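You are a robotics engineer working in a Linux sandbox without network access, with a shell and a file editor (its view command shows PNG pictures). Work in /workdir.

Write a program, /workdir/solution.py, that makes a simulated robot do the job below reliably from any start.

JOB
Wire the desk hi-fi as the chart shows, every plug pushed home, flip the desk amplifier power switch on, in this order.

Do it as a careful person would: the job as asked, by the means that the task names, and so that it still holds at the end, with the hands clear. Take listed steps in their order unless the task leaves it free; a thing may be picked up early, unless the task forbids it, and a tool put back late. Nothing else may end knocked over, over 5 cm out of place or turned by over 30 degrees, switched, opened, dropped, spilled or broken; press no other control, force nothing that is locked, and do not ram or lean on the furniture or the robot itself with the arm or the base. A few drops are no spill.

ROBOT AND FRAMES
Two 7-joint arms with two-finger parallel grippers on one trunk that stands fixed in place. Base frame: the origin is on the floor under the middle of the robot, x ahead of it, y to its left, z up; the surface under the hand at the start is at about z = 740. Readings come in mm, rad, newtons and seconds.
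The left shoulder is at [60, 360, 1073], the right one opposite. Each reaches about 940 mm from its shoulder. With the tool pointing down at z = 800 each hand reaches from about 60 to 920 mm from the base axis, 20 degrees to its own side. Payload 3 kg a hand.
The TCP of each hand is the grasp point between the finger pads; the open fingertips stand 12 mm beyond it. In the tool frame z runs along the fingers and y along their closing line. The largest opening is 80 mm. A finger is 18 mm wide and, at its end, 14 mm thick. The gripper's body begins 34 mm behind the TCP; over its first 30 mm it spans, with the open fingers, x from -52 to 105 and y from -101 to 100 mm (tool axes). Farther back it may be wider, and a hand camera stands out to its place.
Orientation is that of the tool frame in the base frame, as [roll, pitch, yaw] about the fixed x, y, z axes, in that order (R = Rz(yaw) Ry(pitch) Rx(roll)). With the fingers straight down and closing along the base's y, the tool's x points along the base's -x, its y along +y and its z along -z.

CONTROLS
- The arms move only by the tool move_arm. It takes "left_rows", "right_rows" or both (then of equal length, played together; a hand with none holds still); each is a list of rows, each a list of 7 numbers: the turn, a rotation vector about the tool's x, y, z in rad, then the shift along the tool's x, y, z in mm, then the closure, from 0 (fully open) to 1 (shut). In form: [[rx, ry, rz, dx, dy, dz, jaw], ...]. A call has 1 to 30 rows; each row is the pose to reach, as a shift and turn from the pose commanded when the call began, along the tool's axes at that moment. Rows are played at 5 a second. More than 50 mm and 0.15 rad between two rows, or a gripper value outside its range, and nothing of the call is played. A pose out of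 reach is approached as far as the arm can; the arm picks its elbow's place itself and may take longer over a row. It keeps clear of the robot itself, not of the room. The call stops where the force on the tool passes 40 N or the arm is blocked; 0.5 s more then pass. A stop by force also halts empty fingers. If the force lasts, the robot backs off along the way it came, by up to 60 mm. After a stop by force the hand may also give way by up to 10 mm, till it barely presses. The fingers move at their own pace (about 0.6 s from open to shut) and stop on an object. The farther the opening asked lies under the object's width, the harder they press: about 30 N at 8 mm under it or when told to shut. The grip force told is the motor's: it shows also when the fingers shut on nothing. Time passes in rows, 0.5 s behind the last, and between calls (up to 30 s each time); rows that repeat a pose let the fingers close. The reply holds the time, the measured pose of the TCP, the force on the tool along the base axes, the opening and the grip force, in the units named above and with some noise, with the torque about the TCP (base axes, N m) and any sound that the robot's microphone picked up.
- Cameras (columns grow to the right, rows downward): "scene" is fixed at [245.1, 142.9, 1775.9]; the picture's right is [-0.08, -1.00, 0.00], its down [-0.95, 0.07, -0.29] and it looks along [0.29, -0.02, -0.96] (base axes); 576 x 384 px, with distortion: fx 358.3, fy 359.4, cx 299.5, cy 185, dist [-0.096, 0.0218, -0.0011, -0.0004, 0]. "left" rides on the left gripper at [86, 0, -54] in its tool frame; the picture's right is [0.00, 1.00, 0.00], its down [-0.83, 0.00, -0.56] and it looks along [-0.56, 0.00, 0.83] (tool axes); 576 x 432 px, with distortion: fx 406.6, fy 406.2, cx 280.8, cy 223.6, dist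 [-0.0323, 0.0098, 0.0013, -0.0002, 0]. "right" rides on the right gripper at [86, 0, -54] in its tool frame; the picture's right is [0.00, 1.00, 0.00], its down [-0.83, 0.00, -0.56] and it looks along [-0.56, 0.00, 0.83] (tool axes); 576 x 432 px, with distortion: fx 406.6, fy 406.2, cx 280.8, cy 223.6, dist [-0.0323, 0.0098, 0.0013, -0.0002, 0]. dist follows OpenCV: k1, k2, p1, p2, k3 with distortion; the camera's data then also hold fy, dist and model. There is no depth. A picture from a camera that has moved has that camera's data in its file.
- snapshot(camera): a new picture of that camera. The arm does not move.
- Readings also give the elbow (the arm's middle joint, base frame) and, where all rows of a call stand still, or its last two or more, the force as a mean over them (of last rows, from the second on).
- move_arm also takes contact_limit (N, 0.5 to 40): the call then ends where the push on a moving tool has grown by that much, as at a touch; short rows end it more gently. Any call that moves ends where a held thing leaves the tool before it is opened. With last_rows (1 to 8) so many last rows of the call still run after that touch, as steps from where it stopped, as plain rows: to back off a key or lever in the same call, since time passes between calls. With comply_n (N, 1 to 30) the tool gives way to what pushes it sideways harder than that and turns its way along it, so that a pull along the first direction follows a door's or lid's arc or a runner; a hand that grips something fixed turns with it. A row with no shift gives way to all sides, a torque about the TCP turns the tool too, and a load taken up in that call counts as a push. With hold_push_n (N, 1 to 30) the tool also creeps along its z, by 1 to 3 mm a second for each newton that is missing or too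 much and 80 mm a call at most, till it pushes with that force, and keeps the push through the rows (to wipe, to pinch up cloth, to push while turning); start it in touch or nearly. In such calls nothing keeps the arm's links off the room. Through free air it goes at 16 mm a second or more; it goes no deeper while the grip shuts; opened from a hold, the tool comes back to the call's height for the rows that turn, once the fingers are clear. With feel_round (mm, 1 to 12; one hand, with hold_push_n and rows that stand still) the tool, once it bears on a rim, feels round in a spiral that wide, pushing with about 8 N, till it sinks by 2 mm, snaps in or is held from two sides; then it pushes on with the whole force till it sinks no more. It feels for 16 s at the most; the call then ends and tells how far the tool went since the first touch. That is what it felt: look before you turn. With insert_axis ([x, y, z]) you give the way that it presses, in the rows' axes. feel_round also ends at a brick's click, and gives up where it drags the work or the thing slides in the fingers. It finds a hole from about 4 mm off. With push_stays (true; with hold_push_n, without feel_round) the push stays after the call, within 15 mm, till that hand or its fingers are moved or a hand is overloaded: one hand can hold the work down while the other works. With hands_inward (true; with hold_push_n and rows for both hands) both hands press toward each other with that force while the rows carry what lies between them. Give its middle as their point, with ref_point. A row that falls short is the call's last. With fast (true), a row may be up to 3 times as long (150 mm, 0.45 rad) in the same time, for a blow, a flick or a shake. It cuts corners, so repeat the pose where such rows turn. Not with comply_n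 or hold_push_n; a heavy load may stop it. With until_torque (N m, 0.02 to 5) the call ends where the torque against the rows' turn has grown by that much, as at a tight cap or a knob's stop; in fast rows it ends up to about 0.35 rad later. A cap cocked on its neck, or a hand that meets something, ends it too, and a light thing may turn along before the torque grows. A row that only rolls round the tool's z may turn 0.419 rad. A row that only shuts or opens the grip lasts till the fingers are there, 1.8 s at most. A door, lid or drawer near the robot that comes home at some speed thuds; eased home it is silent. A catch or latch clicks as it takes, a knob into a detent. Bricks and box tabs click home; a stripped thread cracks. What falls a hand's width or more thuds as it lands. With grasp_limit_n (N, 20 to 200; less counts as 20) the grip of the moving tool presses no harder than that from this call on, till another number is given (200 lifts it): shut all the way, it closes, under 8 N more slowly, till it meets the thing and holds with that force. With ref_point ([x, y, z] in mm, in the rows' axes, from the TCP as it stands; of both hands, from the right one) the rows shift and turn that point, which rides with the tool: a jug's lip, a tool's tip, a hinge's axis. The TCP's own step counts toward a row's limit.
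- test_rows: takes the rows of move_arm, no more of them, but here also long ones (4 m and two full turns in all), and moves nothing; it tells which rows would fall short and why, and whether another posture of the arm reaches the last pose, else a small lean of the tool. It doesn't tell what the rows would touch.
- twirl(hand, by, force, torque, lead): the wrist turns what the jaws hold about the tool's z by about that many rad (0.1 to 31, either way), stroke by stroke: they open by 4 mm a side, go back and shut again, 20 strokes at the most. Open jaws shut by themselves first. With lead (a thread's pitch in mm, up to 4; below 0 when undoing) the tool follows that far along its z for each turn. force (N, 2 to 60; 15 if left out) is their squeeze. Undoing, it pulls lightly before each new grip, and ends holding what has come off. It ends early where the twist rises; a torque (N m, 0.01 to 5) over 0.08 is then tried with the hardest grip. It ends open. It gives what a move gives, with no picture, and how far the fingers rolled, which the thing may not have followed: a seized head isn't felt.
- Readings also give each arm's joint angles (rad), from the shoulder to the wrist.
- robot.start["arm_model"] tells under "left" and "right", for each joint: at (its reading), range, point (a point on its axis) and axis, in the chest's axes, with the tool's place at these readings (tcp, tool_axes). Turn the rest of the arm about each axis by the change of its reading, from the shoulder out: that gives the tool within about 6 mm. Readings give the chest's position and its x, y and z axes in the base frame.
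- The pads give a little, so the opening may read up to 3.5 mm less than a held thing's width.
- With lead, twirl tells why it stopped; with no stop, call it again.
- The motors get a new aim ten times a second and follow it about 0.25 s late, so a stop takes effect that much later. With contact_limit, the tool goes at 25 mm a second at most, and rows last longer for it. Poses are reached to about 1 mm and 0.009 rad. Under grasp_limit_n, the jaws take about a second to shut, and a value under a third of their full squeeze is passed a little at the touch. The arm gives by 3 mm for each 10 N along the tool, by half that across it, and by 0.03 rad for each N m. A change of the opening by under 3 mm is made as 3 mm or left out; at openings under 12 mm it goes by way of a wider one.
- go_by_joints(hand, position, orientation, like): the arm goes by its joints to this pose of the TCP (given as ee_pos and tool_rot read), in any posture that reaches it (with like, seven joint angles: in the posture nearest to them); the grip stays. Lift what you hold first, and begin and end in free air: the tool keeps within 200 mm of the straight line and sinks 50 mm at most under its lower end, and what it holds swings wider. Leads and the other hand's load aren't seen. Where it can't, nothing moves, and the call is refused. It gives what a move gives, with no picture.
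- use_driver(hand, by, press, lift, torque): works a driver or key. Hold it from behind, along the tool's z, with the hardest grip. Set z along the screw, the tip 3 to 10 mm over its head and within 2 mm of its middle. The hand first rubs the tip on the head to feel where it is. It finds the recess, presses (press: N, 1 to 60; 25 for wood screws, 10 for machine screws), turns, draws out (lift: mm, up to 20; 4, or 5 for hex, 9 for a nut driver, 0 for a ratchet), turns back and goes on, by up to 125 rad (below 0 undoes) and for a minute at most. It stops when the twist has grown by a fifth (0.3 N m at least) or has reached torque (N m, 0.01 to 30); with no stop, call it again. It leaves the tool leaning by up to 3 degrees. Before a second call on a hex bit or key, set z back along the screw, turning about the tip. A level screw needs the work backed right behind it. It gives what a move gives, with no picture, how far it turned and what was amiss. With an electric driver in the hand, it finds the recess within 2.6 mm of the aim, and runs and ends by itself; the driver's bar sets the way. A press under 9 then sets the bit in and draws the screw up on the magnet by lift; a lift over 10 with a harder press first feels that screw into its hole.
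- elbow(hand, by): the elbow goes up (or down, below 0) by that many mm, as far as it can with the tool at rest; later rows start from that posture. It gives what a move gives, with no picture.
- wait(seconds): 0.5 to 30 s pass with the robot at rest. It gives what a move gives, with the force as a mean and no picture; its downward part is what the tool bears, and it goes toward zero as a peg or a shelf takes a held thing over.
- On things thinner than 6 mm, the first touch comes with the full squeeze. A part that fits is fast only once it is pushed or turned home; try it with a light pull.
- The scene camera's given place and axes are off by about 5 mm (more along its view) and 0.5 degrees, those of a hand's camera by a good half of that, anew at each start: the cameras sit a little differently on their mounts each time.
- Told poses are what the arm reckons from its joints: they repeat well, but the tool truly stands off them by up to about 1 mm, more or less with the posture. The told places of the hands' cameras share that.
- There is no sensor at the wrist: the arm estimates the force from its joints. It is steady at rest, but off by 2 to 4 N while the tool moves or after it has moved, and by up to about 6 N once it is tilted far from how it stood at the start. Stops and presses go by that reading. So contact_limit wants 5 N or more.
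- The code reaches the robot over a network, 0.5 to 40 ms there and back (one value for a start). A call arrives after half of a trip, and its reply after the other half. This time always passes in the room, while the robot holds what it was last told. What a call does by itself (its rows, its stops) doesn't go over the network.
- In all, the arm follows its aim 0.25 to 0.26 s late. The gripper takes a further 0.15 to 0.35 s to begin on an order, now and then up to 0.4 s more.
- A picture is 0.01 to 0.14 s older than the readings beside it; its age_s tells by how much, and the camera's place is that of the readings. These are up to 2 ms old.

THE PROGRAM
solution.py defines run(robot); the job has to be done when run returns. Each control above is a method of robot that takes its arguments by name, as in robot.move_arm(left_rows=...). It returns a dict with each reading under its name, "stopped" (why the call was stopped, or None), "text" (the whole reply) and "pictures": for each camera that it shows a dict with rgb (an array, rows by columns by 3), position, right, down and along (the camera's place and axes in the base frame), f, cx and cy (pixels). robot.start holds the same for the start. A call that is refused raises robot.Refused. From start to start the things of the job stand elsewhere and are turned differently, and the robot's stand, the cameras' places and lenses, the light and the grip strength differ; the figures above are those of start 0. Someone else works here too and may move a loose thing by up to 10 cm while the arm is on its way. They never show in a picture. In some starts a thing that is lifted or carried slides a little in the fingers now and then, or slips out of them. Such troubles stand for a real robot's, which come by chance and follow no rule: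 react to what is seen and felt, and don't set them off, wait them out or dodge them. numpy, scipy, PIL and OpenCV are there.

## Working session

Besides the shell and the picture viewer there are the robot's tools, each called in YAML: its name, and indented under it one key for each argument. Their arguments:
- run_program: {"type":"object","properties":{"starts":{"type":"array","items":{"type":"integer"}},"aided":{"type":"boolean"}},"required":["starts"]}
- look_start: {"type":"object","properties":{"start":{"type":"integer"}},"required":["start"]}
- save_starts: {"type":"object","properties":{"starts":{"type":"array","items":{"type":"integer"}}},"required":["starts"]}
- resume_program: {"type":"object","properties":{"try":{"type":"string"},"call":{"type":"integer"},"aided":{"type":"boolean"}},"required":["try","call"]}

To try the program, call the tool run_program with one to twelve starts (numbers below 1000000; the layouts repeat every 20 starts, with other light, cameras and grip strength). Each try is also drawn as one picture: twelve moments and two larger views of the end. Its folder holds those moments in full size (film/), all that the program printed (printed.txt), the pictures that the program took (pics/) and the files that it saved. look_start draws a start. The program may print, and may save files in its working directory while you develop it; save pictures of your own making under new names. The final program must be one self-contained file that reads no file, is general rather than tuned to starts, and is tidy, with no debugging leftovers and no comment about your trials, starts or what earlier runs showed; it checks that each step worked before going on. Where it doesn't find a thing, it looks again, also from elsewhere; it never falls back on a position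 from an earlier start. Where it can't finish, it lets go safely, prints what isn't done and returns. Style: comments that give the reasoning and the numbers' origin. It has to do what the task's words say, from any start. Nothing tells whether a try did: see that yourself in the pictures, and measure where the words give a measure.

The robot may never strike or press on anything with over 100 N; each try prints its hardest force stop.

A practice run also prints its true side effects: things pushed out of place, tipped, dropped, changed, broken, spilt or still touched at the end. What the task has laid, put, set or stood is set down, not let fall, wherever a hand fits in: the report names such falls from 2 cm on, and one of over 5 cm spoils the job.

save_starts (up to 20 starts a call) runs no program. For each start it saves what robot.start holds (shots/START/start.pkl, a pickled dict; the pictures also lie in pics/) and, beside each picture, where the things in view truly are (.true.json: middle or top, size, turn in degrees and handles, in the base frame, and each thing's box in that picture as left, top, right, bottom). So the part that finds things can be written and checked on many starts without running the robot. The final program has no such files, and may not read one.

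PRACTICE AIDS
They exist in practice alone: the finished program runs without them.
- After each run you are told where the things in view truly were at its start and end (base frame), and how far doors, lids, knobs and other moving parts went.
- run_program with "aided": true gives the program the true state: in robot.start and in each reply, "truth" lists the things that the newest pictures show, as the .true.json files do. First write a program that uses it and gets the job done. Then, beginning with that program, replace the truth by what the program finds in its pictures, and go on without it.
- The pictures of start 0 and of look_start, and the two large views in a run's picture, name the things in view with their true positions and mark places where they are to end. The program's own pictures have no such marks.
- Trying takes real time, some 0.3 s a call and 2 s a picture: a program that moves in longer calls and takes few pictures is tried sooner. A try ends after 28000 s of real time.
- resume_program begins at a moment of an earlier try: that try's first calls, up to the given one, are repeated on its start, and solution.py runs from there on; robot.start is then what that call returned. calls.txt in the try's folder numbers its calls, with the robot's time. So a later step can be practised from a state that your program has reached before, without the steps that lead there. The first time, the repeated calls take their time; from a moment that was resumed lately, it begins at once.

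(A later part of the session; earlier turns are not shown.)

```bash
cd /workdir && cat src/d_plan.py
```

```text
# ---------------------------------------------------------------------------------------
# Planning
# ---------------------------------------------------------------------------------------

HOVER = DESK + 68.0         # TCP height at which fingers and a held plug pass over all cords
LOW_TIPS = 0.8              # fingertips this far over the desk hold a plug well below its axis
HIGH_TIPS = 5.3             # ... and this far over it they pass over a lying cord (4.5 to 5 thick)
PINCH_OPENING = 17.0        # round a cord

# The hand without its fingers, in the tool frame.
HAND_HULL = np.vstack([
    *[grid((-x, x), np.linspace(-100, 100, 21), [z]) for x, z in ((16.4, -34), (23, -60), (31, -90))],  # body
    grid([-52], (-16, 0, 16), (-45.5, -65, -85)),                                   # case on its front
    *[grid([x], (-22, 0, 22), [z]) for x, z in ((78, -63), (98, -49), (112, -69))],     # camera
    *[np.insert(circle(50, 16), 2, z, 1) for z in (-107, -140, -180)]])             # wrist

# firm: the plug will sit straight and deep enough in the fingers to be pushed home.
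# covered: its nose lies under another cord, which it would take along if lifted there.
Grasp = namedtuple('Grasp', 'cost tool opening firm covered')


def hand_points(opening, load=()):
    return np.vstack([HAND_HULL, finger_points(opening, 1), finger_points(opening, -1), *load])


def clearance(boxes, points):
    """Least distance of points (... x n x 3) from the boxes and the plugs in them."""
    least = np.full(points.shape[:-2], np.inf)
    for box in boxes.values():
        x, y, _ = np.moveaxis(box.pose.inverse()(points), -1, 0)
        for x0, x1, y0, y1, height in box.blocks():
            outside = np.maximum.reduce([x0 - x, x - x1, y0 - y, y - y1, points[..., 2] - DESK - height])
            least = np.minimum(least, outside.min(-1))
    return least


def between(a, b, shares):
    """Poses along the straight way from a to b."""
    turning = Rotation.from_matrix(a.axes.T @ b.axes).as_rotvec()
    return [Pose(a.origin + share * (b.origin - a.origin), a.axes @ Rotation.from_rotvec(share * turning).as_matrix())
            for share in shares]


def distances(a, b):
    """Shift in mm and turn in rad between two poses."""
    return np.linalg.norm(b.origin - a.origin), Rotation.from_matrix(a.axes.T @ b.axes).magnitude()


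def route(boxes, start, goal, points):
    """Poses that take the points (tool frame) to the goal: straight, else round by the front."""
    def room(poses):
        return clearance(boxes, np.array([pose(points) for pose in poses])).min()

    def detour(back_first, back_last, rise):
        height = max(start.origin[2], goal.origin[2]) + rise
        first, last = start.shifted([-back_first, 0, 0]), goal.shifted([-back_last, 0, 0])
        return [first, first.shifted(UP * (height - first.origin[2])),
                last.shifted(UP * (height - last.origin[2])), last, goal]

    def ways():
        yield [goal]
        backs = (0, 25, 60, 120)
        for choice in sorted(itertools.product(backs, backs, (0, 40, 150)), key=sum):
            yield detour(*choice)

    wanted = min(10.0, room([start]), room([goal])) - 0.5       # 10 covers the arm's lag in bends
    best, best_room = None, -np.inf
    for way in ways():
        legs = [(a, b, distances(a, b)) for a, b in zip([start] + way, way)]
        way_room = min(room(between(a, b, np.linspace(0, 1, 2 + int(shift / 8 + turning / 0.08))))
                       for a, b, (shift, turning) in legs)
        if way_room > best_room:
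            best, best_room = [b for _, b, (shift, turning) in legs if shift > 0.01 or turning > 1e-4], way_room
        if best_room >= wanted:
            break
    return best


def gripping_pose(plug, along, tilt, skew=0.0, tips=LOW_TIPS):
    """The tool about a lying plug, its lowest fingertip corner `tips` over the desk."""
    x, y, _ = plug([along, 0, 0])
    drop = 12.3 * np.cos(np.radians(tilt)) + 8.75 * abs(np.sin(np.radians(tilt)))
    return tool_pose([x, y, DESK + tips + drop], plug.heading + skew, tilt)


def plug_footprint(kind):
    """Points 1 apart that fill a plug as seen from above."""
    points = grid(np.arange(-kind.reach, kind.reach + 0.1), np.arange(-kind.width / 2, kind.width / 2 + 0.1), [0])
    x, y, _ = points.T
    on_pin = np.any([abs(y - pin) <= 2 for pin in kind.pins], 0)
    return points[np.where(x < kind.rear, abs(y) <= 4, (x <= kind.seat) | on_pin)]


class Clutter:
    """How much room the other things on the desk leave round one plug."""

    def __init__(self, desk, colour, plug):
        self.desk = desk
        own = np.zeros(desk.SHAPE, np.uint8)
        index = np.clip(np.round(plug(plug_footprint(KINDS[colour]))[:, :2] - desk.corner).astype(int),
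                        0, np.subtract(desk.SHAPE, 1))
        own[index[:, 0], index[:, 1]] = 1
        wide = cv2.dilate(own, np.ones((9, 9))) > 0     # a plug 14 high, seen aslant, looks larger
        brass = cv2.morphologyEx((desk.looks['brass'] > 0.6).astype(np.uint8), cv2.MORPH_OPEN, np.ones((2, 2))) > 0
        others = np.any([lead for name, lead in desk.leads.items() if name != colour], 0)
        # Blurred edges of a plug take on other colours, but only in slivers.
        others &= ~wide | (cv2.morphologyEx(others.astype(np.uint8), cv2.MORPH_OPEN, np.ones((3, 3))) > 0)
        things = others | ((desk.leads[colour] | brass) & ~wide)
        bodies = cv2.morphologyEx(things.astype(np.uint8), cv2.MORPH_OPEN, np.ones((9, 9))) > 0
        crossing = others & (cv2.erode(own, np.ones((3, 3))) > 0)
        self.to_things = self.distance(things)
        self.to_tall_things = self.distance(bodies | (brass & ~wide) | crossing)
        self.to_other_leads = self.distance(others | desk.unseen)

    @staticmethod
    def distance(mask):
        return cv2.distanceTransform((~mask).astype(np.uint8), cv2.DIST_L2, 5)

    def room(self, layer, tool, opening):
        """Free distance round the fingertips and the strip that they sweep in closing."""
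        half = opening / 2 + 14.5
        tips = grid(np.linspace(-8.75, 8.75, 7), np.linspace(-half, half, int(half / 1.5)), [12.2])
        return float(self.desk.read(layer, tool(tips)).min())


def plan_grasps(desk, colour, plug, seat):
    """Ways to take a lying plug, best first."""
    kind, clutter = KINDS[colour], Clutter(desk, colour, plug)
    footprint = plug(plug_footprint(kind))
    nose = plug(grid(np.arange(kind.front, kind.reach + 5, 2), kind.pins, [0]))
    covered = desk.read(clutter.to_other_leads, nose).min() < 6
    # Tilted fingers touch some 4 ahead of the TCP, so -8 centres them on a plug's body.
    alongs = (-5.5, -2.5, -9.0, -12.0) if kind is PHONO else (-9.0, -12.0, -15.0, -18.0, -20.0)
    grasps = []
    for along, skew, (tilt, tips) in itertools.product(
            alongs, (0, -10, 10, -20, 20, -32, 32, -45, 45),
            ((kind.tilt, LOW_TIPS), (5.0, HIGH_TIPS), (kind.tilt, HIGH_TIPS))):
        tool = gripping_pose(plug, along, tilt, skew, tips)
        # Centre the jaws on the part of the plug that lies between the pads.
        local = Pose(tool([0, 0, 8]), turn(tool.heading)).inverse()(footprint)
        across = local[abs(local[:, 0]) < 13, 1]
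        tool = tool.shifted(tool.axes[:, 1] * (across.max() + across.min()) / 2)
        seated = seat @ Pose(plug.origin, turn(plug.heading)).inverse() @ gripping_pose(plug, along, tilt)
        firm = (tips == LOW_TIPS and abs(skew) <= (20 if kind is PHONO else 10)
                and clearance(desk.boxes, seated(hand_points(kind.width))) > 2.5)
        for gap, gap_cost in ((8.0, 0), (5.0, 3), (3.0, 8)):
            opening = np.ptp(across) + 2 * gap
            room = clutter.room(clutter.to_things if tips == LOW_TIPS else clutter.to_tall_things, tool, opening)
            if room < 2:
                continue
            room = min(room, clearance(desk.boxes, tool(hand_points(opening))) - 1)
            if room < 2:
                continue
            cost = (gap_cost + 0.4 * abs(skew) + 0.7 * abs(along - alongs[0]) + 25 * np.exp(-room / 4)
                    + (0 if firm else 50) + (0 if tips == LOW_TIPS else 10 + tilt / 2))
            grasps.append(Grasp(cost, tool, opening, firm, covered))
    return sorted(grasps, key=lambda grasp: grasp.cost)


def hanging_cord(colour, sockets):
    """Outline of a lead's stiff cord where it stands out over the desk from one or two sockets."""
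    if len(sockets) == 1:
        return np.float32([sockets[0][:2], sockets[0][:2] - (120, 0)])
    right, left = sorted((socket[:2] for socket in sockets), key=lambda socket: socket[1])
    radius = (left[1] - right[1]) / 2
    legs = 40 + (CORD_LENGTHS[colour] - np.pi * radius) / 2         # the cord begins 40 from the face
    bow = (left + right) / 2 - (legs, 0) + circle(radius, 24)[6:19]
    return np.float32([left + (99, 0), *bow, right + (99, 0)])


def hanging_cords(boxes, plugged):
    """The outlines for all leads, if these sockets, as (colour, name of box), are filled."""
    ends = {colour: [boxes[name].socket(colour).origin for name in names if (colour, name) in plugged]
            for colour, names in CHART.items()}
    return [hanging_cord(colour, sockets) for colour, sockets in ends.items() if sockets]


def depth_in(outline, point):
    """How far a point lies inside an outline; outside it is negative."""
    return cv2.pointPolygonTest(outline, (float(point[0]), float(point[1])), True)


def is_ringed(cords, point):
    return any(depth_in(cord, point) > 0 for cord in cords)


def is_trapped(cords, point, socket):
    """Within a closed lead, its socket outside: carried there, it would drag that lead and its boxes along."""
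    return any(depth_in(cord, point) > 0 > depth_in(cord, socket) for cord in cords)


def hindrance(cords, colour, point, socket):
    """What hanging cords add to the work of taking a plug, in extra handlings to be expected.

    The open fingers reach some 22 beyond its sides.
    """
    gaps = np.array([max(abs(depth_in(cord, point)) - KINDS[colour].width / 2, 0) for cord in cords])
    return 2 * np.exp(-(gaps / 27) ** 2).sum() + 0.4 * is_ringed(cords, point) + 3 * is_trapped(cords, point, socket)


def filled_sockets(boxes):
    return frozenset((colour, box.name) for box in boxes.values() for colour in box.filled)


def partner_of(socket):
    colour, name = socket
    return colour, next(other for other in CHART[colour] if other != name)


def rank_sockets(boxes, plugs):
    """For each socket with a known plug: the hindrance of the best order that begins with it."""
    sockets = {(colour, name): boxes[name].socket(colour).origin for colour in CHART for name in CHART[colour]}

    def trailed(key):
        """A light plug goes a third of the way to where its cord, 95 wide, would have it beside its partner."""
        plug, first = plugs[key].origin, sockets[partner_of(key)]
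        beside = first + [-90, np.copysign(95, sockets[key][1] - first[1]), 0]
        return plug + (beside - plug) * (0.33 if KINDS[key[0]] is PHONO else 0.0)

    def cost(key, plugged):
        place = trailed(key) if partner_of(key) in plugs and partner_of(key) in plugged else plugs[key].origin
        return hindrance(cords_of(plugged), key[0], place, sockets[key]) + least(plugged | {key})

    @lru_cache(None)
    def cords_of(plugged):
        return hanging_cords(boxes, plugged)

    @lru_cache(None)
    def least(plugged):
        return min((cost(key, plugged) for key in plugs if key not in plugged), default=0.0)

    return {key: cost(key, filled_sockets(boxes)) for key in plugs}


def free_spots(desk, colour, plug, seat):
    """Where to lay a plug so that it can be taken firmly, best first: before its socket, clear of other leads."""
    kind, clutter = KINDS[colour], Clutter(desk, colour, plug)
    cords = hanging_cords(desk.boxes, filled_sockets(desk.boxes))
    # Within 130 of the face even the shortest cord is slack with its other end plugged in.
    spots = [Pose([*seat([-x, y, 0])[:2], LYING], seat.axes)
             for x, y in grid(np.arange(55, 120, 8), np.arange(-96, 97, 8))]

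    def cost(spot):
        room = min(clutter.room(clutter.to_other_leads, gripping_pose(spot, kind.grip, kind.tilt), kind.width + 10),
                   desk.read(clutter.to_other_leads, spot(plug_footprint(kind))).min())
        return (200 * np.exp(-room / 8) + 100 * hindrance(cords, colour, spot.origin, seat.origin)
                + 0.6 * abs(seat.inverse()(spot.origin)[1]) + 0.3 * abs(distances(spot, plug)[0] - 50))

    return sorted(spots, key=cost)


def plan_drags(desk, colour, plug, seat):
    """Ways to draw a plug to a free spot by its cord, best first, as the tool's poses to go through."""
    clutter, cords = Clutter(desk, colour, plug), hanging_cords(desk.boxes, filled_sockets(desk.boxes))
    anchors = [box.filled[colour]([-KINDS[colour].reach, 0, 0]) for box in desk.boxes.values() if colour in box.filled]
    spots, drags = free_spots(desk, colour, plug, seat)[:60], []
    for length, piece in list(zip(itertools.count(0, 5), desk.cord(colour, plug, 130)))[3::2]:
        # A pinch is the same either way round; the camera is kept on the robot's side.
        pinch = gripping_pose(piece @ Pose([0, 0, 0], turn(180 * (abs(piece.heading) > 90))), 0, 5)
        room = min(clutter.room(clutter.to_other_leads, pinch, PINCH_OPENING),
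                   clearance(desk.boxes, pinch(hand_points(PINCH_OPENING))))
        if room < 2 or desk.read(desk.looks[colour], piece.origin) < 0.4:
            continue
        # First out backwards from under what lies on it, then to the spot; a fifth of the cord stays slack.
        for (rank, spot), back in itertools.product(enumerate(spots), (40, 0)):
            way = [pinch.shifted(-back * ahead(plug.heading) + 5 * UP), (spot @ plug.inverse() @ pinch).shifted(5 * UP)]
            path = np.linspace(way[0].origin, way[1].origin, 8)
            slack = all(np.linalg.norm(path - anchor, axis=1).max() < 0.8 * (CORD_LENGTHS[colour] - length)
                        for anchor in anchors)
            crosses = len({tuple(depth_in(cord, point) > -15 for cord in cords if len(cord) > 2)
                           for point in (pinch.origin, *path)}) > 1
            if (slack and not crosses and abs(way[1].heading) < 110
                    and min(clearance(desk.boxes, pose(hand_points(PINCH_OPENING))) for pose in way) > 3):
                drags.append((25 * np.exp(-room / 4) + 0.15 * length + 0.3 * rank + 5 * (back == 0), [pinch, *way]))
                break
    return [poses for _, poses in sorted(drags, key=lambda drag: drag[0])]
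```

```bash
cd /workdir && cat src/e_arm.py
```

```text
# ---------------------------------------------------------------------------------------
# Moving
# ---------------------------------------------------------------------------------------

class Setback(Exception):
    """A step did not work; the hand is got clear, and the job goes on with a new look."""


class Snag(Setback):
    """A carried lead pulls on something."""


class Arm:
    """One arm with its gripper and camera."""

    def __init__(self, robot, side):
        self.robot, self.side, self.reading = robot, side, robot.start
        self.sign = 1 if side == 'left' else -1
        self.asked = self.opening
        told = robot.start['pictures'][side]
        axes = np.array([told['right'], told['down'], told['along']], float).T
        self.mount = self.told_mount = self.pose.inverse() @ Pose(told['position'], axes)
        self.load = ()          # points of the held plug in the tool frame

    @property
    def pose(self):
        return Pose(self.reading[self.side + '_ee_pos'],
                    Rotation.from_euler('xyz', self.reading[self.side + '_tool_rot']).as_matrix())

    @property
    def opening(self):
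        return float(self.reading[self.side + '_opening'])

    @property
    def force(self):
        return np.array(self.reading[self.side + '_ft_force'], float)

    @property
    def joints(self):
        return np.array(self.reading[self.side + '_joint angles'], float)

    @property
    def heard_snap(self):
        return bool(re.search(r'heard:.*(snap|click)', self.reading['text']))

    def rows(self, start, poses):
        steps = [start.inverse() @ pose for pose in poses]
        closure = float(np.clip(1 - self.asked / 80, 0, 1))
        return [[*Rotation.from_matrix(step.axes).as_rotvec().tolist(), *step.origin.tolist(), closure]
                for step in steps]

    def play(self, rows, **options):
        self.reading = self.robot.move_arm(**{self.side + '_rows': rows}, **options)
        if 'left the tool' in (self.reading['stopped'] or ''):
            self.load = ()
        return self.reading['stopped']

    def move(self, *poses, step=45.0, touch=None):
        """Go through the poses, easing into each, at `step` mm a row at most.

        With touch (N) the move ends at a contact and tells so; other stops are setbacks.
        """
        start = last = self.pose
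        path = []
        for pose in poses:
            shift, turning = distances(last, pose)
            shares = np.linspace(0, 1, 2 + int(1.5 * max(shift / step, turning / 0.14)))[1:]
            path += between(last, pose, shares if touch else shares * shares * (3 - 2 * shares))
            last = pose
        path += [last] * (not touch)       # a picture may be 0.14 s old, so end at rest
        while path:
            part, path = path[:30], path[30:]
            stopped = self.play(self.rows(start, part), **({'contact_limit': touch} if touch else {}))
            if stopped and touch and 'force' in stopped:
                return True
            if stopped:
                raise Setback(stopped)
            start = part[-1]
        shift, turning = distances(self.pose, last)
        if shift > 12 or turning > 0.1:
            raise Setback(f'the {self.side} hand fell short of its aim')
        return False

    def travel(self, boxes, goal, opening=None):
        """Go to a pose by a way that keeps the hand and its load off the boxes."""
        self.asked = self.asked if opening is None else opening
        points = np.vstack([hand_points(self.opening, self.load), hand_points(max(self.asked, self.opening))])
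        way = route(boxes, self.pose, goal, points)
        if len(self.load):
            self.carry(*way)
        else:       # slowly among the boxes, in case one is not where it was seen
            self.move(*way, step=45.0 if min(self.pose.origin[2], goal.origin[2]) > DESK + 220 else 25.0)

    def carry(self, *poses):
        """Move a lead. The lightest box slides from some 15 N on, so a pull of 9 ends it."""
        if self.move(*poses, step=20.0, touch=9.0):
            raise Snag('the lead has caught on something')

    def ease_wrist(self):
        """Near the shoulder the wrist is bent back to its stop at -0.58; a lower elbow relieves it."""
        for _ in range(4):
            if self.joints[5] < -0.25:
                self.reading = self.robot.elbow(hand=self.side, by=-40)

    def unwind(self):
        """Back to the posture of the start, the tool staying put: over many moves the elbow creeps inwards."""
        like = np.array(self.robot.start[self.side + '_joint angles'])
        if abs(self.joints - like)[[0, 2, 4]].max() > 0.9:
            self.reading = self.robot.go_by_joints(
                hand=self.side, position=self.pose.origin.tolist(), like=like.tolist(),
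                orientation=list(self.reading[self.side + '_tool_rot']))

    def reaches(self, *poses):
        text = self.robot.test_rows(**{self.side + '_rows': self.rows(self.pose, poses)})['text']
        return text.startswith('every row is in reach')

    def grip(self, opening):
        """Work the jaws alone; the rows outlast their delay (0.75 s) and their travel."""
        self.asked = opening
        if self.play(self.rows(self.pose, [self.pose] * 4)):
            raise Setback(self.reading['stopped'])

    def lower(self, goal):
        """Go down to a pose, the last 18 mm by feel; tells how far above it the hand ended.

        Jaws that move while they bear on a cord wedge it under a fingertip, so after any
        touch the hand rises till it bears on nothing.
        """
        self.ease_wrist()
        if self.pose.origin[2] > goal.origin[2] + 19:
            self.move(goal.shifted(18 * UP), step=20.0)
        free = self.force[2]
        touched = self.move(goal, step=5.0, touch=6.0)
        for _ in range(5):
            push = self.force[2] - free
            if not touched and push < 3.5:
                break
            self.move(self.pose.shifted(UP * (0.8 + 0.3 * max(push, 0))))      # the arm gives 0.3 mm per N
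            touched = False
        return self.pose.origin[2] - goal.origin[2]

    def push(self, inward, way):
        """Push in short steps till something snaps or clicks; tells whether it did.

        The light boxes slide at little more than a plug takes, so neither the way nor the
        force goes further than needed: plugs and switches take 25 N at most.
        """
        for _ in range(round(way / 1.5)):
            if self.heard_snap or -self.force @ inward > 27:
                break
            self.move(self.pose.shifted(1.5 * inward))
        snapped = self.heard_snap
        self.move(self.pose.shifted(0.13 * (self.force @ inward) * inward))     # the arm gives 0.15 mm per N
        return snapped

    def picture(self):
        return self.robot.snapshot(camera=self.side)['pictures'][self.side]

    def view(self):
        return View(self.picture(), self.pose, self.mount, self.opening)
```

```bash
cd /workdir && cat src/f_job.py
```

```text
# ---------------------------------------------------------------------------------------
# The job
# ---------------------------------------------------------------------------------------

class Job:
    def __init__(self, robot):
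        self.robot = robot
        self.arms = {side: Arm(robot, side) for side in ('left', 'right')}
        self.arm = self.arms['right']
        self.boxes = {}
        self.failed_grasps = []
        self.missed_plug = Pose([0, 0, 0])
        self.switched_on = False

    # -- hands ---------------------------------------------------------------------------

    def park(self, arm):
        """High up before its own shoulder, out of the other hand's way."""
        rest = tool_pose([400, 390 * arm.sign, 1080], 0, 0)
        if distances(arm.pose, rest)[0] > 20:
            arm.travel(self.boxes, rest, 80)
            self.attempt(arm.unwind)

    def use(self, arm):
        self.arm = arm
        self.park(self.other_arm)
        return arm

    @property
    def other_arm(self):
        return self.arms['left' if self.arm.side == 'right' else 'right']

    def arm_for(self, place):
        """Both hands reach to 50 past the middle; more of the sockets lie on the left."""
        return self.arms['left' if place[1] > 20 else 'right']

    def get_clear(self):
        """After a setback: set down what is held, and rise off the desk."""
        arm = self.arm
        if arm.asked == 0 and arm.opening > 2 and len(arm.load):
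            back = max(0.0, arm.pose.origin[0] - self.face_x(arm.pose.origin) + 90)
            x, y, _ = arm.pose.origin
            self.set_down(gripping_pose(Pose([x - back, y, LYING], turn(arm.pose.heading)), 0, PHONO.tilt))
        arm.load = ()
        if arm.pose.origin[2] < HOVER + 15:
            arm.travel(self.boxes, arm.pose.shifted([-15, 0, HOVER + 20 - arm.pose.origin[2]]))

    # -- looking -------------------------------------------------------------------------

    def face_x(self, place):
        """x of the foremost box face within the hand's half width of a place."""
        gaps = {box: abs(box.pose.origin[1] - place[1]) - box.type.width / 2 for box in self.boxes.values()}
        return min(box.pose.origin[0] for box, gap in gaps.items() if gap <= max(100, min(gaps.values())))

    def survey(self, names):
        """Find boxes from high up, where each camera sees 700 mm of the row; else from other places."""
        missing = list(names)
        for x, left_y, right_y in ((410, 300, -200), (470, 450, -330), (350, 200, -90)):
            views = []
            for side, y in (('right', right_y), ('left', left_y)):
                self.arms[side].travel(self.boxes, tool_pose([x, y, 1080], 0, 5), 80)
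                views.append(self.arms[side].view())
            for name in list(missing):
                box = self.boxes.get(name) or Box(name, None)
                empty = [colour for colour in box.type.sockets if colour not in box.filled]
                pose = find_box(views, name, empty, [other for other in self.boxes.values() if other is not box])
                if pose:
                    box.pose, self.boxes[name] = pose, box
                    missing.remove(name)
            if not missing:
                return
        raise Setback('not found: ' + ', '.join(missing))

    def calibrate(self, arm):
        """Look at the pads against the desk; elsewhere if leads behind them spoil their outline."""
        for y in (300, 360, 420, 240):
            y *= arm.sign
            arm.travel(self.boxes, tool_pose([self.face_x([0, y]) - 150, y, 900], 0, -30), 80)
            mount = calibrate_mount(arm.picture(), arm.told_mount, arm.opening)
            if mount:
                arm.mount = mount
                return
        print(f'The {arm.side} camera is used as told: its pads did not show clearly.')

    def look_down(self, place):
        """A map from 320 above a place; the hand stays 40 over the speakers and short of the chart."""
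        arm = self.arm if place[1] * self.arm.sign > -70 else self.use(self.other_arm)
        for x in np.clip(place[0] + 35, 380, self.face_x(place) - 60) - np.arange(0, 200, 30):
            pose = tool_pose([x, place[1], DESK + 230], 0, -28)
            if arm.reaches(pose):
                arm.travel(self.boxes, pose, 80)
                return DeskMap(arm.view(), self.boxes)
        raise Setback('that part of the desk is out of reach')

    def look_at_socket(self, socket, aside=0.0):
        """From so near that what is left of the camera's error counts for little."""
        self.arm.travel(self.boxes, tool_pose(socket([-62, aside, 60]), socket.heading, 8), 80)
        return self.arm.view()

    def find_plug(self, colour, box):
        """The loose plug that goes to this socket, and the map it was seen in; else None."""
        socket = box.socket(colour).origin
        other_end = next(self.boxes[name] for name in CHART[colour] if name != box.name)
        other_y = other_end.socket(colour).origin[1]
        towards = np.sign(other_y - socket[1])
        middle = socket + [-125, towards * 40, 0]
        for offset in ((0, 0), (-110, 0), (0, -130), (0, 130), (-110, -150), (-110, 150), (0, -300), (0, 300)):
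            place = middle + [*offset, 0]
            for _ in range(3):
                desk = self.look_down(place)
                plugs = desk.plugs(colour)
                if not plugs:
                    break
                plug = min(plugs, key=lambda plug: towards * plug.origin[1])    # so the cord does not cross itself
                # Off the picture's middle, heights show as shifts and the plug's surroundings are cut off.
                if abs(plug.origin[1] - desk.view.camera.origin[1]) < 80 and plug.origin[0] > desk.view.camera.origin[0] - 70:
                    return plug, desk
                place = plug.origin
        return None

    def locate_socket(self, colour, box):
        """Measure the socket anew, with the hand that will fill it."""
        for aside in (0, 25, -25, None):
            if aside is None:
                arm = self.arm
                self.survey([box.name])
                self.use(arm)
            pose = measure_socket(self.look_at_socket(box.socket(colour), aside or 0), box, colour)
            if pose:
                box.pose = pose
                return
        raise Setback(f'the {colour} socket of the {box.name} does not show')

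    def sticks_out(self, colour, box):
        """How far a plug stands out from its seat; None if the socket is empty, NaN if neither shows."""
        seat = box.filled[colour]
        for aside in (0, 25, -25):
            view = self.look_at_socket(seat @ Pose([KINDS[colour].seat, 0, 0]), aside)
            if measure_socket(view, box, colour):
                return None
            plug = fit_plug(view, colour, seat @ Pose([-3, 0, 0]), (9, 3, 0, 3, 0), (0.5, 0.5, 1, 3, 1))
            if plug:
                return -seat.inverse()(plug.origin)[0]
        return np.nan

    # -- handling plugs ------------------------------------------------------------------

    def choose_grasp(self, desk, colour, plug, box, firm_only):
        """The best grasp that a hand reaches and that has not failed before; else None."""
        def penalty(grasp):
            return sum(15 for tool in self.failed_grasps
                       if distances(tool, grasp.tool)[0] < 5 and distances(tool, grasp.tool)[1] < 0.1)

        grasps = [grasp for grasp in plan_grasps(desk, colour, plug, box.seat(colour)) if grasp.firm or not firm_only]
        grasps.sort(key=lambda grasp: grasp.cost + penalty(grasp))
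        distinct = list({(round(grasp.tool.heading), grasp.firm): grasp for grasp in reversed(grasps)}.values())
        distinct.sort(key=lambda grasp: grasp.cost + penalty(grasp))
        at_socket = tool_pose(box.socket(colour)([-20, 0, 8]), box.pose.heading, KINDS[colour].tilt)
        for firm in (True, False):
            for arm in (self.arm, self.other_arm):
                for grasp in distinct:
                    poses = [grasp.tool.shifted(45 * UP), grasp.tool] + [at_socket] * firm
                    if (grasp.firm or not firm) and self.use(arm).reaches(*poses):
                        return grasp._replace(firm=firm)
            if firm_only:
                break
        return None

    def take(self, colour, plug, grasp):
        """Grasp a lying plug and lift it; gives its pose in the tool frame."""
        arm, kind, tool = self.arm, KINDS[colour], grasp.tool
        arm.travel(self.boxes, tool.shifted(UP * (HOVER - tool.origin[2])), max(grasp.opening, 40))
        # The plug may have been moved meanwhile. From here its side shows better than from
        # above, but a raised plug looks further ahead than it is.
        seen = fit_plug(arm.view(), colour, plug, (8, 4, 0, 6, 0), (1, 0.7, 1, 3, 1), doubts=(2, 3, 1, 5, 1))
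        # If it is missed twice in one place, it has stayed there and only a cord hides it.
        if not seen and distances(plug, self.missed_plug)[0] > 4:
            self.missed_plug = plug
            raise Setback(f'the {colour} plug does not show where it was')
        x, y, _ = plug.inverse()((seen or plug).origin)
        shift = plug.axes @ [np.clip(x, -2, 1), y, 0]
        plug, tool = plug.shifted(shift), tool.shifted(shift)
        arm.grip(grasp.opening)
        self.failed_grasps.append(tool)
        short = arm.lower(tool)
        if tool([0, 0, 12.2])[2] + short > DESK + 12:
            raise Setback(f'the fingers met something above the {colour} plug')
        arm.grip(0)
        # The pads give, so a plug reads up to 3.5 under its width.
        if not kind.width - 4 < arm.opening < kind.width + 1:
            arm.grip(grasp.opening)
            raise Setback(f'the fingers did not close squarely on the {colour} plug')
        self.failed_grasps.pop()
        along = (plug.origin - arm.pose.origin) @ ahead(arm.pose.heading)
        x, y, _ = arm.pose.origin + along * ahead(arm.pose.heading)
        held = arm.pose.inverse() @ Pose([x, y, LYING], turn(arm.pose.heading))
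        arm.load = [held(part) for part in plug_parts(kind)]
        self.lift()
        return held, short < 2

    def lift(self):
        """Up to the hover height, first backing out from under a box's edge or a plug in it."""
        arm = self.arm
        points = hand_points(arm.opening, arm.load)
        for back in (0, 15, 30, 50):
            out = arm.pose.shifted(-back * ahead(arm.pose.heading) + UP * min(back, 1))
            rise = between(out, out.shifted(UP * (HOVER - out.origin[2])), np.linspace(0, 1, 8))
            if clearance(self.boxes, np.array([pose(points) for pose in rise])).min() > 4:
                break
        arm.move(*[out] * (back > 0), rise[-1], step=15.0)

    def set_down(self, tool):
        """Lay the held plug on the desk and let go of it."""
        arm = self.arm
        arm.travel(self.boxes, tool.shifted(30 * UP))
        arm.lower(tool.shifted(UP))
        arm.grip(arm.opening + 12)
        arm.load = ()
        arm.move(arm.pose.shifted(UP * (HOVER - arm.pose.origin[2])), step=20.0)

    def measure_hold(self, colour, box, held, aside):
        """The plug's pose in the fingers, seen before its socket against the desk; None if hidden."""
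        arm, socket = self.arm, box.socket(colour)
        x = min(socket.origin[0], self.face_x(socket.origin) + 10) - 100
        arm.travel(self.boxes, tool_pose([x, socket.origin[1] + aside, HOVER + 4], socket.heading, -12))
        if arm.opening < KINDS[colour].width - 4:
            arm.load = ()
            raise Setback(f'the {colour} plug slipped out of the fingers')
        view = arm.view()
        plug = fit_held_plug(view, colour, view.tool @ held)
        return plug and view.tool.inverse() @ plug

    def push(self, seat, **options):
        """Push along a socket's axis, with more than the 25 N that plugs take; tells what was heard."""
        arm = self.arm
        inward = (arm.pose.axes.T @ seat.axes[:, 0]).tolist()
        arm.play(arm.rows(arm.pose, [arm.pose] * 10), hold_push_n=29, insert_axis=inward, **options)
        return arm.heard_snap

    def insert(self, colour, box, gripped):
        """Feel the held plug into its socket and let go of it; tells whether it snapped home."""
        arm, kind, seat = self.arm, KINDS[colour], box.seat(colour)
        inward, pin = seat.axes[:, 0], kind.reach - kind.seat
        for go, (aside, rise) in enumerate(((0, 0), (15, -2), (-15, 2))):
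            held = self.measure_hold(colour, box, gripped, aside)
            if not held and go:     # at first it may only be a cord lying across that hides it
                raise Setback(f'the {colour} plug has turned in the fingers')
            held = held or gripped
            arm.load = [held(part) for part in plug_parts(kind)]
            home = seat @ held.inverse()
            if clearance(self.boxes, home(hand_points(arm.opening))) < 0 or home(HAND_HULL)[:, 2].min() < DESK + 15:
                raise Setback(f'the {colour} plug sits too askew in the fingers')
            # The face's distance is the least sure of all measures, to about 5.
            arm.travel(self.boxes, home.shifted(-(pin + 22) * inward))
            arm.move(home.shifted(-(pin + 9) * inward + rise * UP), step=8.0)
            snapped = self.push(seat, feel_round=4)
            if not snapped and 'sank' in (arm.reading['stopped'] or ''):
                view = arm.view()
                plug = fit_held_plug(view, colour, view.tool @ held)
                entered = plug and abs(plug.origin[2] - SOCKET_HEIGHT) < 4 and abs(plug.axes[2, 0]) < 0.17
            else:
                entered = snapped
            if entered:
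                snapped = snapped or self.push(seat)
                self.let_go(colour, box, seat)
                return snapped
            arm.move(arm.pose.shifted(-25 * inward), step=8.0)
        raise Setback(f'the {colour} plug did not find its socket')

    def let_go(self, colour, box, seat):
        arm = self.arm
        arm.grip(KINDS[colour].width + 11)
        arm.load = ()
        box.filled[colour] = seat
        arm.move(arm.pose.shifted(-4 * seat.axes[:, 0] + 30 * UP), step=15.0)

    def press_home(self, colour, box, out):
        """Push on the back of a plug's body, the fingers shut on its strain relief: so they cannot slip."""
        arm, kind, seat = self.arm, KINDS[colour], box.filled[colour]
        # The fingers' leading corners are 13 ahead of the TCP and 7 to 8 under it; a loose plug droops.
        tool = tool_pose(seat([kind.rear - out - 13 - 3, 0, 5.5]), seat.heading, kind.tilt)
        arm.travel(self.boxes, tool.shifted(30 * UP), 24)
        if arm.lower(tool) > 4:
            raise Setback(f'the fingers met something above the {colour} plug')
        arm.grip(0)
        snapped = self.push(seat)
        self.let_go(colour, box, seat)
        return snapped

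    def confirm(self, colour, box, pushed_home=True):
        """See that a plug is home; press it if there is a doubt, strike it off if it has gone."""
        for presses in range(3):
            out = self.sticks_out(colour, box)
            if out is None:
                del box.filled[colour]
                raise Setback(f'the {colour} plug is not in the {box.name}')
            # The look is good for 2.5; a hidden plug is trusted once it has been pressed.
            if pushed_home and (out < 2.5 or presses and np.isnan(out)):
                return
            self.press_home(colour, box, np.nan_to_num(out, nan=2.0))
            pushed_home = True
        raise Setback(f'the {colour} plug does not go home in the {box.name}')

    def connect(self, colour, box, firm_only):
        """One go at a socket. False if its plug cannot be got at; then nothing was touched."""
        self.use(self.arm_for(box.socket(colour).origin))
        found = self.find_plug(colour, box)
        if not found:
            return False
        plug, desk = found
        grasp = self.choose_grasp(desk, colour, plug, box, firm_only)
        if not grasp:
            return False
        if grasp.firm:
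            self.locate_socket(colour, box)
        held, deep = self.take(colour, plug, grasp)
        if not (grasp.firm and deep):
            self.set_down(free_spot(desk, colour, plug, box.seat(colour)) @ held.inverse())
            return True
        self.confirm(colour, box, self.insert(colour, box, held))
        return True

    # -- the steps in their order --------------------------------------------------------

    def open_sockets(self):
        """The empty sockets in the chart's order, those of half-wired leads first."""
        sockets = [(colour, self.boxes[name]) for colour, names in CHART.items() for name in names]
        begun = {colour for colour, box in sockets if colour in box.filled}
        return sorted(((colour, box) for colour, box in sockets if colour not in box.filled),
                      key=lambda socket: socket[0] not in begun)

    def wire_next(self):
        """Fill the next socket whose plug lies free; if none does, move a plug to where it will."""
        sockets = self.open_sockets()
        colour = sockets[0][0]
        begun = sum(other == colour for other, _ in sockets) == 1
        near = [socket for socket in sockets if socket[0] != 'blue' or colour == 'blue']
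        for firm_only, choice in ((True, [] if begun else near), (False, sockets)):
            if any(self.connect(*socket, firm_only) for socket in choice):
                return
        raise Setback('no plug can be got at')

    def check_wiring(self):
        """Look at every plug once more: a later cord may have pulled at it."""
        for box in sorted(self.boxes.values(), key=lambda box: -box.pose.origin[1]):
            for colour in sorted(box.filled, key=lambda colour: -box.type.sockets[colour]):
                self.use(self.arm_for(box.socket(colour).origin))
                self.confirm(colour, box)

    def lamp_is_lit(self):
        """Lit, the pilot lamp's 95 mm2 outshine the desk; unlit, all round it is darker by 0.5."""
        amplifier = self.boxes['amplifier'].pose
        view = self.look_at_socket(amplifier @ Pose(SWITCH_PIVOT - [20, 0, 0]))
        around = amplifier(LAMP + grid(np.arange(-10, 11), np.arange(-10, 11), [0]))
        return (view.tone_at(around)[:, 2] > 0.1).sum() > 30

    def flip_switch(self):
        """Push the lever away with the back of a shut finger, in short steps till it clicks.

        The hand is turned a quarter, so that its width does not meet the right speaker.
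        """
        amplifier = self.boxes['amplifier'].pose
        pivot, inward = amplifier(SWITCH_PIVOT), amplifier.axes[:, 0]
        arm = self.use(self.arm_for(pivot))
        if not self.lamp_is_lit():
            # The fingertips pass 8 over the pivot and meet the lever with the TCP 20 before it.
            start = tool_pose(pivot - 27 * inward + 20.5 * UP, amplifier.heading - 90, 0)
            arm.travel(self.boxes, start.shifted(-40 * inward + 15 * UP), 0)
            arm.move(start, step=15.0)
            free = arm.force
            for _ in range(18):
                arm.move(arm.pose.shifted(1.5 * inward))
                if arm.heard_snap or (free - arm.force) @ inward > 28:      # a switch takes 25 at most
                    break
            arm.move(start.shifted(-20 * inward + 15 * UP), step=15.0)
            if not self.lamp_is_lit():
                raise Setback('the pilot lamp has not come on')
        self.switched_on = True

    def step(self):
        if len(self.boxes) < len(BOX_TYPES):
            self.survey([name for name in BOX_TYPES if name not in self.boxes])
            for arm in self.arms.values():
                self.calibrate(arm)
        elif self.open_sockets():
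            self.wire_next()
        else:
            self.check_wiring()
            self.flip_switch()

    def attempt(self, action, *arguments):
        try:
            action(*arguments)
            return True
        except (Setback, self.robot.Refused) as trouble:
            print('Setback:', trouble)
            return False

    def run(self):
        setbacks = 0
        for _ in range(60):     # twelve steps would do; the rest is for moving plugs and new tries
            if self.switched_on or setbacks >= 20:
                break
            if not self.attempt(self.step):
                setbacks += 1
                self.attempt(self.get_clear)
        for arm in self.arms.values():
            self.attempt(self.park, arm)
        if len(self.boxes) == len(BOX_TYPES):
            for colour, box in self.open_sockets():
                print(f'Not done: the {colour} plug is not in the {box.name}.')
        print('Wired and switched on.' if self.switched_on else 'Not done: the amplifier is not switched on.')


def run(robot):
    Job(robot).run()
```

```bash
cd /workdir && cat src/b_see.py
```

```text
# ---------------------------------------------------------------------------------------
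# Seeing
# ---------------------------------------------------------------------------------------

def to_pixels(picture, points):
    """Points in the camera's frame -> column and row, by OpenCV's lens model."""
    depth = np.maximum(points[..., 2], 1.0)
    x, y = points[..., 0] / depth, points[..., 1] / depth
    k1, k2, p1, p2, k3 = picture.get('dist', np.zeros(5))
    r2 = np.minimum(x * x + y * y, 2.0)
    gain = 1 + r2 * (k1 + r2 * (k2 + r2 * k3))
    u = x * gain + 2 * p1 * x * y + p2 * (r2 + 2 * x * x)
    v = y * gain + p1 * (r2 + 2 * y * y) + 2 * p2 * x * y
    return np.stack([picture['f'] * u + picture['cx'],
                     picture.get('fy', picture['f']) * v + picture['cy']], -1)


def sample(image, pixels):
    """The image at fractional pixels; NaN outside it."""
    flat = pixels.reshape(-1, 2).astype(np.float32)
    rows = np.resize(flat, (-(-len(flat) // 1024), 1024, 2))    # remap limits each side
    values = cv2.remap(image, rows, None, cv2.INTER_LINEAR, borderValue=[np.nan] * 4)
    channels = image.shape[2:]
    return values.reshape(-1, *channels)[:len(flat)].reshape(*pixels.shape[:-1], *channels)


def search(score, spans, steps):
    """The best parameters within +-spans, and their score: a full grid, then finer ones."""
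    steps = np.array(steps, float)
    trials = grid(*[np.arange(-span, span + step / 2, step) for span, step in zip(spans, steps)])
    for _ in range(5):
        scores = score(trials)
        best = trials[scores.argmax()]
        steps = steps / 2
        trials = best + grid(*[(0, -1, 1)] * len(steps)) * steps
    return best, float(scores.max())


def finger_points(opening, side):
    """Corners of one finger in the tool frame: 14 thick at the pad, 26 from 20 behind the TCP."""
    return np.array([(x, side * (opening / 2 + y), z) for x in (-8.75, 8.75)
                     for z, thickness in ((12.2, 14), (-5, 15), (-20, 26), (-34, 26))
                     for y in (0, thickness)])


def pad_edges(opening):
    """Points on the outline of the black finger pads, their tangents, and the pads' middles."""
    # Straight pieces of one pad's outline, y counted from its gripping face; point counts.
    pieces = [((6.3, 1.5, 11.71), (6.3, 8.0, 11.71), 8), ((8.75, 9.38, 8.5), (8.75, 9.43, -4.5), 8),
              ((7.0, 8.03, -5.7), (-6.0, 8.08, -5.7), 8), ((-9.32, 0.26, 5.5), (-9.32, 0.26, 9.0), 3),
              ((-5.5, 0.26, 12.56), (-3.0, 0.26, 12.56), 3)]
    points = np.vstack([np.linspace(a, b, n) for a, b, n in pieces]) + [0, opening / 2, 0]
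    tangents = np.vstack([np.tile(np.subtract(b, a), (n, 1)) for a, b, n in pieces])
    middles = np.tile([0, opening / 2 + 4, 3], (len(points), 1))
    return [np.vstack([part, part * [1, -1, 1]]) for part in (points, tangents, middles)]


def image_normals(project, points, tangents):
    along = project(points + 0.01 * tangents) - project(points)
    return along[..., ::-1] * [1, -1] / np.linalg.norm(along, axis=-1, keepdims=True)


def calibrate_mount(picture, told, opening):
    """The camera's true pose in the tool frame, from the pads against the desk; else None.

    The told mount is off by some 3 mm and 0.25 degrees, too much for a 4.5 mm hole.
    """
    def mount(error):
        return Pose(told.origin + error[:3], Rotation.from_rotvec(error[3:]).as_matrix() @ told.axes)

    def project(points, error=np.zeros(6)):
        return to_pixels(picture, mount(error).inverse()(points))

    def contrast(pixels, reach):
        return np.nan_to_num(sample(grey, pixels + reach * normals) - sample(grey, pixels - reach * normals))

    grey = cv2.GaussianBlur(picture['rgb'].mean(2, dtype=np.float32), (0, 0), 0.8)
    points, tangents, middles = pad_edges(opening)
    normals = image_normals(project, points, tangents)
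    normals *= np.sign(((project(points) - project(middles)) * normals).sum(1))[:, None]
    shift, _ = search(lambda shifts: np.clip(contrast(project(points - shifts[:, None]), 2), -30, 30).sum(1),
                      (10, 10, 10), (0.7, 0.7, 0.7))
    error, spread = np.r_[shift, 0, 0, 0], np.array([3, 3, 3, 0.003, 0.003, 0.003])
    for reach in (4, 2, 2):
        # The edge lies at the middle of the brightness step along each normal.
        offsets = np.arange(-reach, reach + 0.05, 0.1)[:, None]
        steps = contrast(project(points, error) + offsets[..., None] * normals, 1)
        peak = offsets[steps.argmax(0), 0]
        weights = np.clip(steps - 0.6 * steps.max(0), 0, None) * (abs(offsets - peak) < 2.5) + 1e-9
        edges = project(points, error) + ((weights * offsets).sum(0) / weights.sum(0))[:, None] * normals
        good = (steps.max(0) > 6) & (abs(peak) < reach - 0.05) & (edges[:, 1] < len(grey) - 5)
        fit = least_squares(
            lambda e: np.r_[((project(points, e) - edges) * normals).sum(1)[good] / 0.3, e / spread],
            error, loss='soft_l1', x_scale=spread)
        error = fit.x
    # Good edges fit to 0.15 px; 30 points are both pads' two longest pieces.
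    return mount(error) if (abs(fit.fun[:-6]) < 1.5).sum() >= 30 else None


class View:
    """A hand camera's picture, with the fingers blanked out (NaN).

    tone holds log(red/green), log(blue/green) and log brightness, each less that of the
    cream desk, which takes out the light's and the camera's colour cast.
    """

    def __init__(self, picture, tool, mount, opening):
        self.picture, self.tool, self.camera = picture, tool, tool @ mount
        self.rgb = cv2.GaussianBlur(picture['rgb'].astype(np.float32), (0, 0), 0.8)
        log = np.log(self.rgb + 4)
        tone = np.dstack([log[..., 0] - log[..., 1], log[..., 2] - log[..., 1], log.mean(2)])
        near_half = tone[:len(tone) // 2:2, ::2].reshape(-1, 3)
        cream = np.hypot(near_half[:, 0] - 0.12, near_half[:, 1] + 0.25) < 0.15
        self.tone = tone - np.median(near_half[cream] if cream.any() else near_half, 0)
        fingers = np.zeros(log.shape[:2], np.uint8)
        for side in (-1, 1):
            corners = self.project(tool(finger_points(opening + 1, side)))
            cv2.fillConvexPoly(fingers, cv2.convexHull(corners.round().astype(np.int32)), 1)
        self.rgb[fingers > 0] = self.tone[fingers > 0] = np.nan

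    def project(self, points):
        return to_pixels(self.picture, self.camera.inverse()(points))

    def tone_at(self, points):
        return sample(self.tone, self.project(points))

    def cast(self, points, height):
        """Where the lines of sight through points reach that height."""
        rays = np.asarray(points) - self.camera.origin
        return self.camera.origin + rays * ((height - self.camera.origin[2]) / rays[..., 2:])

    def edge_score(self, points, normals, groups):
        """How well outlines (trials x points x 3) lie on colour steps.

        Steps are averaged within each group before taking their size, so that grain cancels,
        and the root keeps one strong edge from outvoting several faint ones.
        """
        pixels = self.project(points)
        steps = np.nan_to_num(sample(self.rgb, pixels + 1.2 * normals) - sample(self.rgb, pixels - 1.2 * normals))
        members = (groups == np.unique(groups)[:, None]).astype(np.float32)
        sizes = members.sum(1)
        means = np.linalg.norm((members / sizes[:, None]) @ steps, axis=-1)
        return np.sqrt(means + 1) @ sizes


def likeness(tone, colour):
    """0..1: how much tones look like that material.

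    The bounds lie about half way between the materials' tones: red (1.1, 0), orange
    (0.55, -0.6), brass (0.17, -0.55), green (-0.7, -0.3), blue (-0.4, 0.7), white
    (-0.04, 0.11, brighter than the desk by 0.2), black (darker than the desk by 1.3).
    """
    red, blue, light = np.moveaxis(np.nan_to_num(tone), -1, 0)
    if colour == 'red':
        return ramp(red, 0.4, 0.7) * ramp(blue, -0.38, -0.22)
    if colour == 'orange':
        return ramp(red, 0.25, 0.4) * ramp(blue, -0.18, -0.33) * ramp(red, 0.95, 0.8)
    if colour == 'brass':
        return ramp(blue, -0.12, -0.3) * ramp(red, 0.45, 0.3) * ramp(red, -0.1, 0.0)
    if colour == 'green':
        return ramp(red, -0.2, -0.4) * ramp(blue, 0.1, -0.05)
    if colour == 'blue':
        return ramp(blue, 0.25, 0.45)
    if colour == 'white':
        return ramp(blue, 0.03, 0.07) * ramp(light, -0.08, 0.08) * ramp(red, -0.25, -0.15)
    return ramp(light, -0.6, -1.0) * ramp(abs(red), 0.55, 0.3)


SOCKET_MISFIT = 0.55       # a true socket stays under this; bare faces and loose plugs are above


def socket_pattern(box_type, colour):
    """A socket's patches as (points in its frame, tone), tones as on the shaded face.

    A phono socket is a coloured ring, 18 across, round a brass one of 10. A speaker socket
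    is a coloured field of 42 x 22 with a black (left) and a red disc of 13.
    """
    paint = {'orange': (0.48, -0.75, -0.68), 'red': (0.9, -0.23, -0.93), 'white': (-0.02, 0.05, 0.05),
             'blue': (-0.37, 0.64, -0.75), 'green': (-0.65, -0.42, -1.0)}[colour]
    if KINDS[colour] is PHONO:
        patches = [(circle(6.8, 6)[:3], paint), (circle(6.8, 6)[3:], paint),
                   (circle(3.0, 4), (0.18, -0.3, -0.4)), ([(14, 0), (-14, 0), (0, -14)], box_type.tone)]
    else:
        patches = [([(18.5, 7), (18.5, -7), (0, 7)], paint), ([(-18.5, 7), (-18.5, -7), (0, -7)], paint),
                   (circle(4.3, 4) - [9.5, 0], (0.75, 0.04, -0.9)), (circle(4.3, 4) + [9.5, 0], (-0.07, 0.08, -1.33)),
                   ([(27, 0), (-27, 0), (12, -16), (-12, -16)], box_type.tone)]
    return [(np.insert(np.array(points, float), 0, 0, axis=1), np.array(tone)) for points, tone in patches]


def socket_misfit(view, box_type, colour, places, axes=np.eye(3)):
    """0..1 for each place: how unlike that socket it looks (NaN if out of sight)."""
    misfits = []
    for points, tone in socket_pattern(box_type, colour):
        seen = view.tone_at(places[:, None] + points @ axes.T).mean(1)
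        # Blur and gloss wash a hue out by up to a third; shade moves the brightness by 0.5.
        spread = np.r_[0.16 + 0.35 * abs(tone[:2]), 0.5]
        misfits.append(1 - np.exp(-0.5 * (((seen - tone) / spread) ** 2).sum(1)))
    return np.mean(misfits, 0)


def find_box(views, name, colours, others):
    """A box's pose to about 5 mm, by these sockets of it in views from afar; else None."""
    box_type = BOX_TYPES[name]
    xs, ys = np.arange(480, 900, 2), np.arange(-640, 760, 2)        # as far as the hands reach
    places = grid(xs, ys, [SOCKET_HEIGHT])
    taken = np.zeros(len(ys), bool)
    for other in others:
        taken |= abs(ys - other.pose.origin[1]) < other.type.width / 2 + 40
    maps = {}
    for colour in colours:
        misfit = np.fmin.reduce([socket_misfit(view, box_type, colour, places) for view in views])
        maps[colour] = np.nan_to_num(misfit, nan=1.0).reshape(len(xs), len(ys))
    least, pose = SOCKET_MISFIT, None
    for heading in range(-12, 13, 2) if len(colours) > 1 else [0]:
        cells = {colour: ahead(heading + 90)[:2] * box_type.sockets[colour] / 2 for colour in colours}
        misfit = np.mean([np.roll(maps[colour], -cells[colour].round().astype(int), (0, 1)) for colour in colours], 0)
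        misfit[:, taken] = 1.0
        i, j = np.unravel_index(misfit.argmin(), misfit.shape)
        if misfit[i, j] < least:
            least, pose = misfit[i, j], Pose([xs[i], ys[j], SOCKET_HEIGHT], turn(heading))
    return pose


def socket_outline(colour):
    """Points, tangents and edge groups of a socket's rings, in its frame."""
    rings = [(0, 2.25), (0, 5), (0, 8.5)] if KINDS[colour] is PHONO else \
        [(y, radius) for y in BANANA.pins for radius in (3.2, 6.5)]
    unit = circle(1, 20)
    points = np.vstack([unit * radius + [y, 0] for y, radius in rings])
    tangents = np.tile(unit[:, ::-1] * [-1, 1], (len(rings), 1))
    return np.insert(points, 0, 0, 1), np.insert(tangents, 0, 0, 1), np.arange(len(points)) // len(unit)


def socket_is_open(view, colour, socket):
    """Whether its middle shows: a phono socket's dark hole, a speaker socket's red disc."""
    def ring(radius, y=0.0):
        return np.median(view.tone_at(socket(np.insert(circle(radius, 8) + [y, 0], 0, 0, 1))), 0)

    if KINDS[colour] is PHONO:
        return ring(3.6)[2] - ring(0.8)[2] > 0.2
    return likeness(ring(4.8, BANANA.pins[0]), 'red') > 0.3


def measure_socket(view, box, colour):
    """The box's pose as fitted to one empty socket and the face's foot; None if not there."""
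    def with_heading(socket):
        """Turn the socket's frame along the shadow's edge, seen some 4 before the face's foot."""
        half = box.type.width / 2 - 8
        ys = np.arange(-half, half, 2.5) - box.type.sockets[colour]
        points, left = socket(grid([-4], ys, [FACE_FOOT - SOCKET_HEIGHT])), socket.axes[:, 1]
        normals = image_normals(view.project, points, left)

        def score(trials):
            inward = trials[:, :1] - np.tan(np.radians(trials[:, 1:])) * ys
            return view.edge_score(points + inward[..., None] * socket.axes[:, 0], normals, np.arange(len(ys)) // 10)

        (_, angle), _ = search(score, (6, 14), (0.5, 0.5))
        return Pose(socket.origin, turn(socket.heading + angle))

    def with_place(socket, span):
        points, tangents, groups = socket_outline(colour)
        points, tangents = socket(points), tangents @ socket.axes.T
        normals = image_normals(view.project, points, tangents)
        shift, _ = search(lambda trials: view.edge_score(points + np.insert(trials, 2, 0, 1)[:, None], normals, groups),
                          (span, span), (0.5, 0.5))
        return socket.shifted(np.r_[shift, 0])

    socket = box.socket(colour)
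    places = socket.origin + grid(np.arange(-16, 17), np.arange(-16, 17), [0])
    misfit = np.nan_to_num(socket_misfit(view, box.type, colour, places, socket.axes), nan=1.0)
    if misfit.min() > SOCKET_MISFIT:
        return None
    socket = with_place(Pose(places[misfit.argmin()], socket.axes), 3.5)
    socket = with_place(with_heading(socket), 1.0)
    if not socket_is_open(view, colour, socket):
        return None
    return socket @ Pose([0, -box.type.sockets[colour], 0])
```

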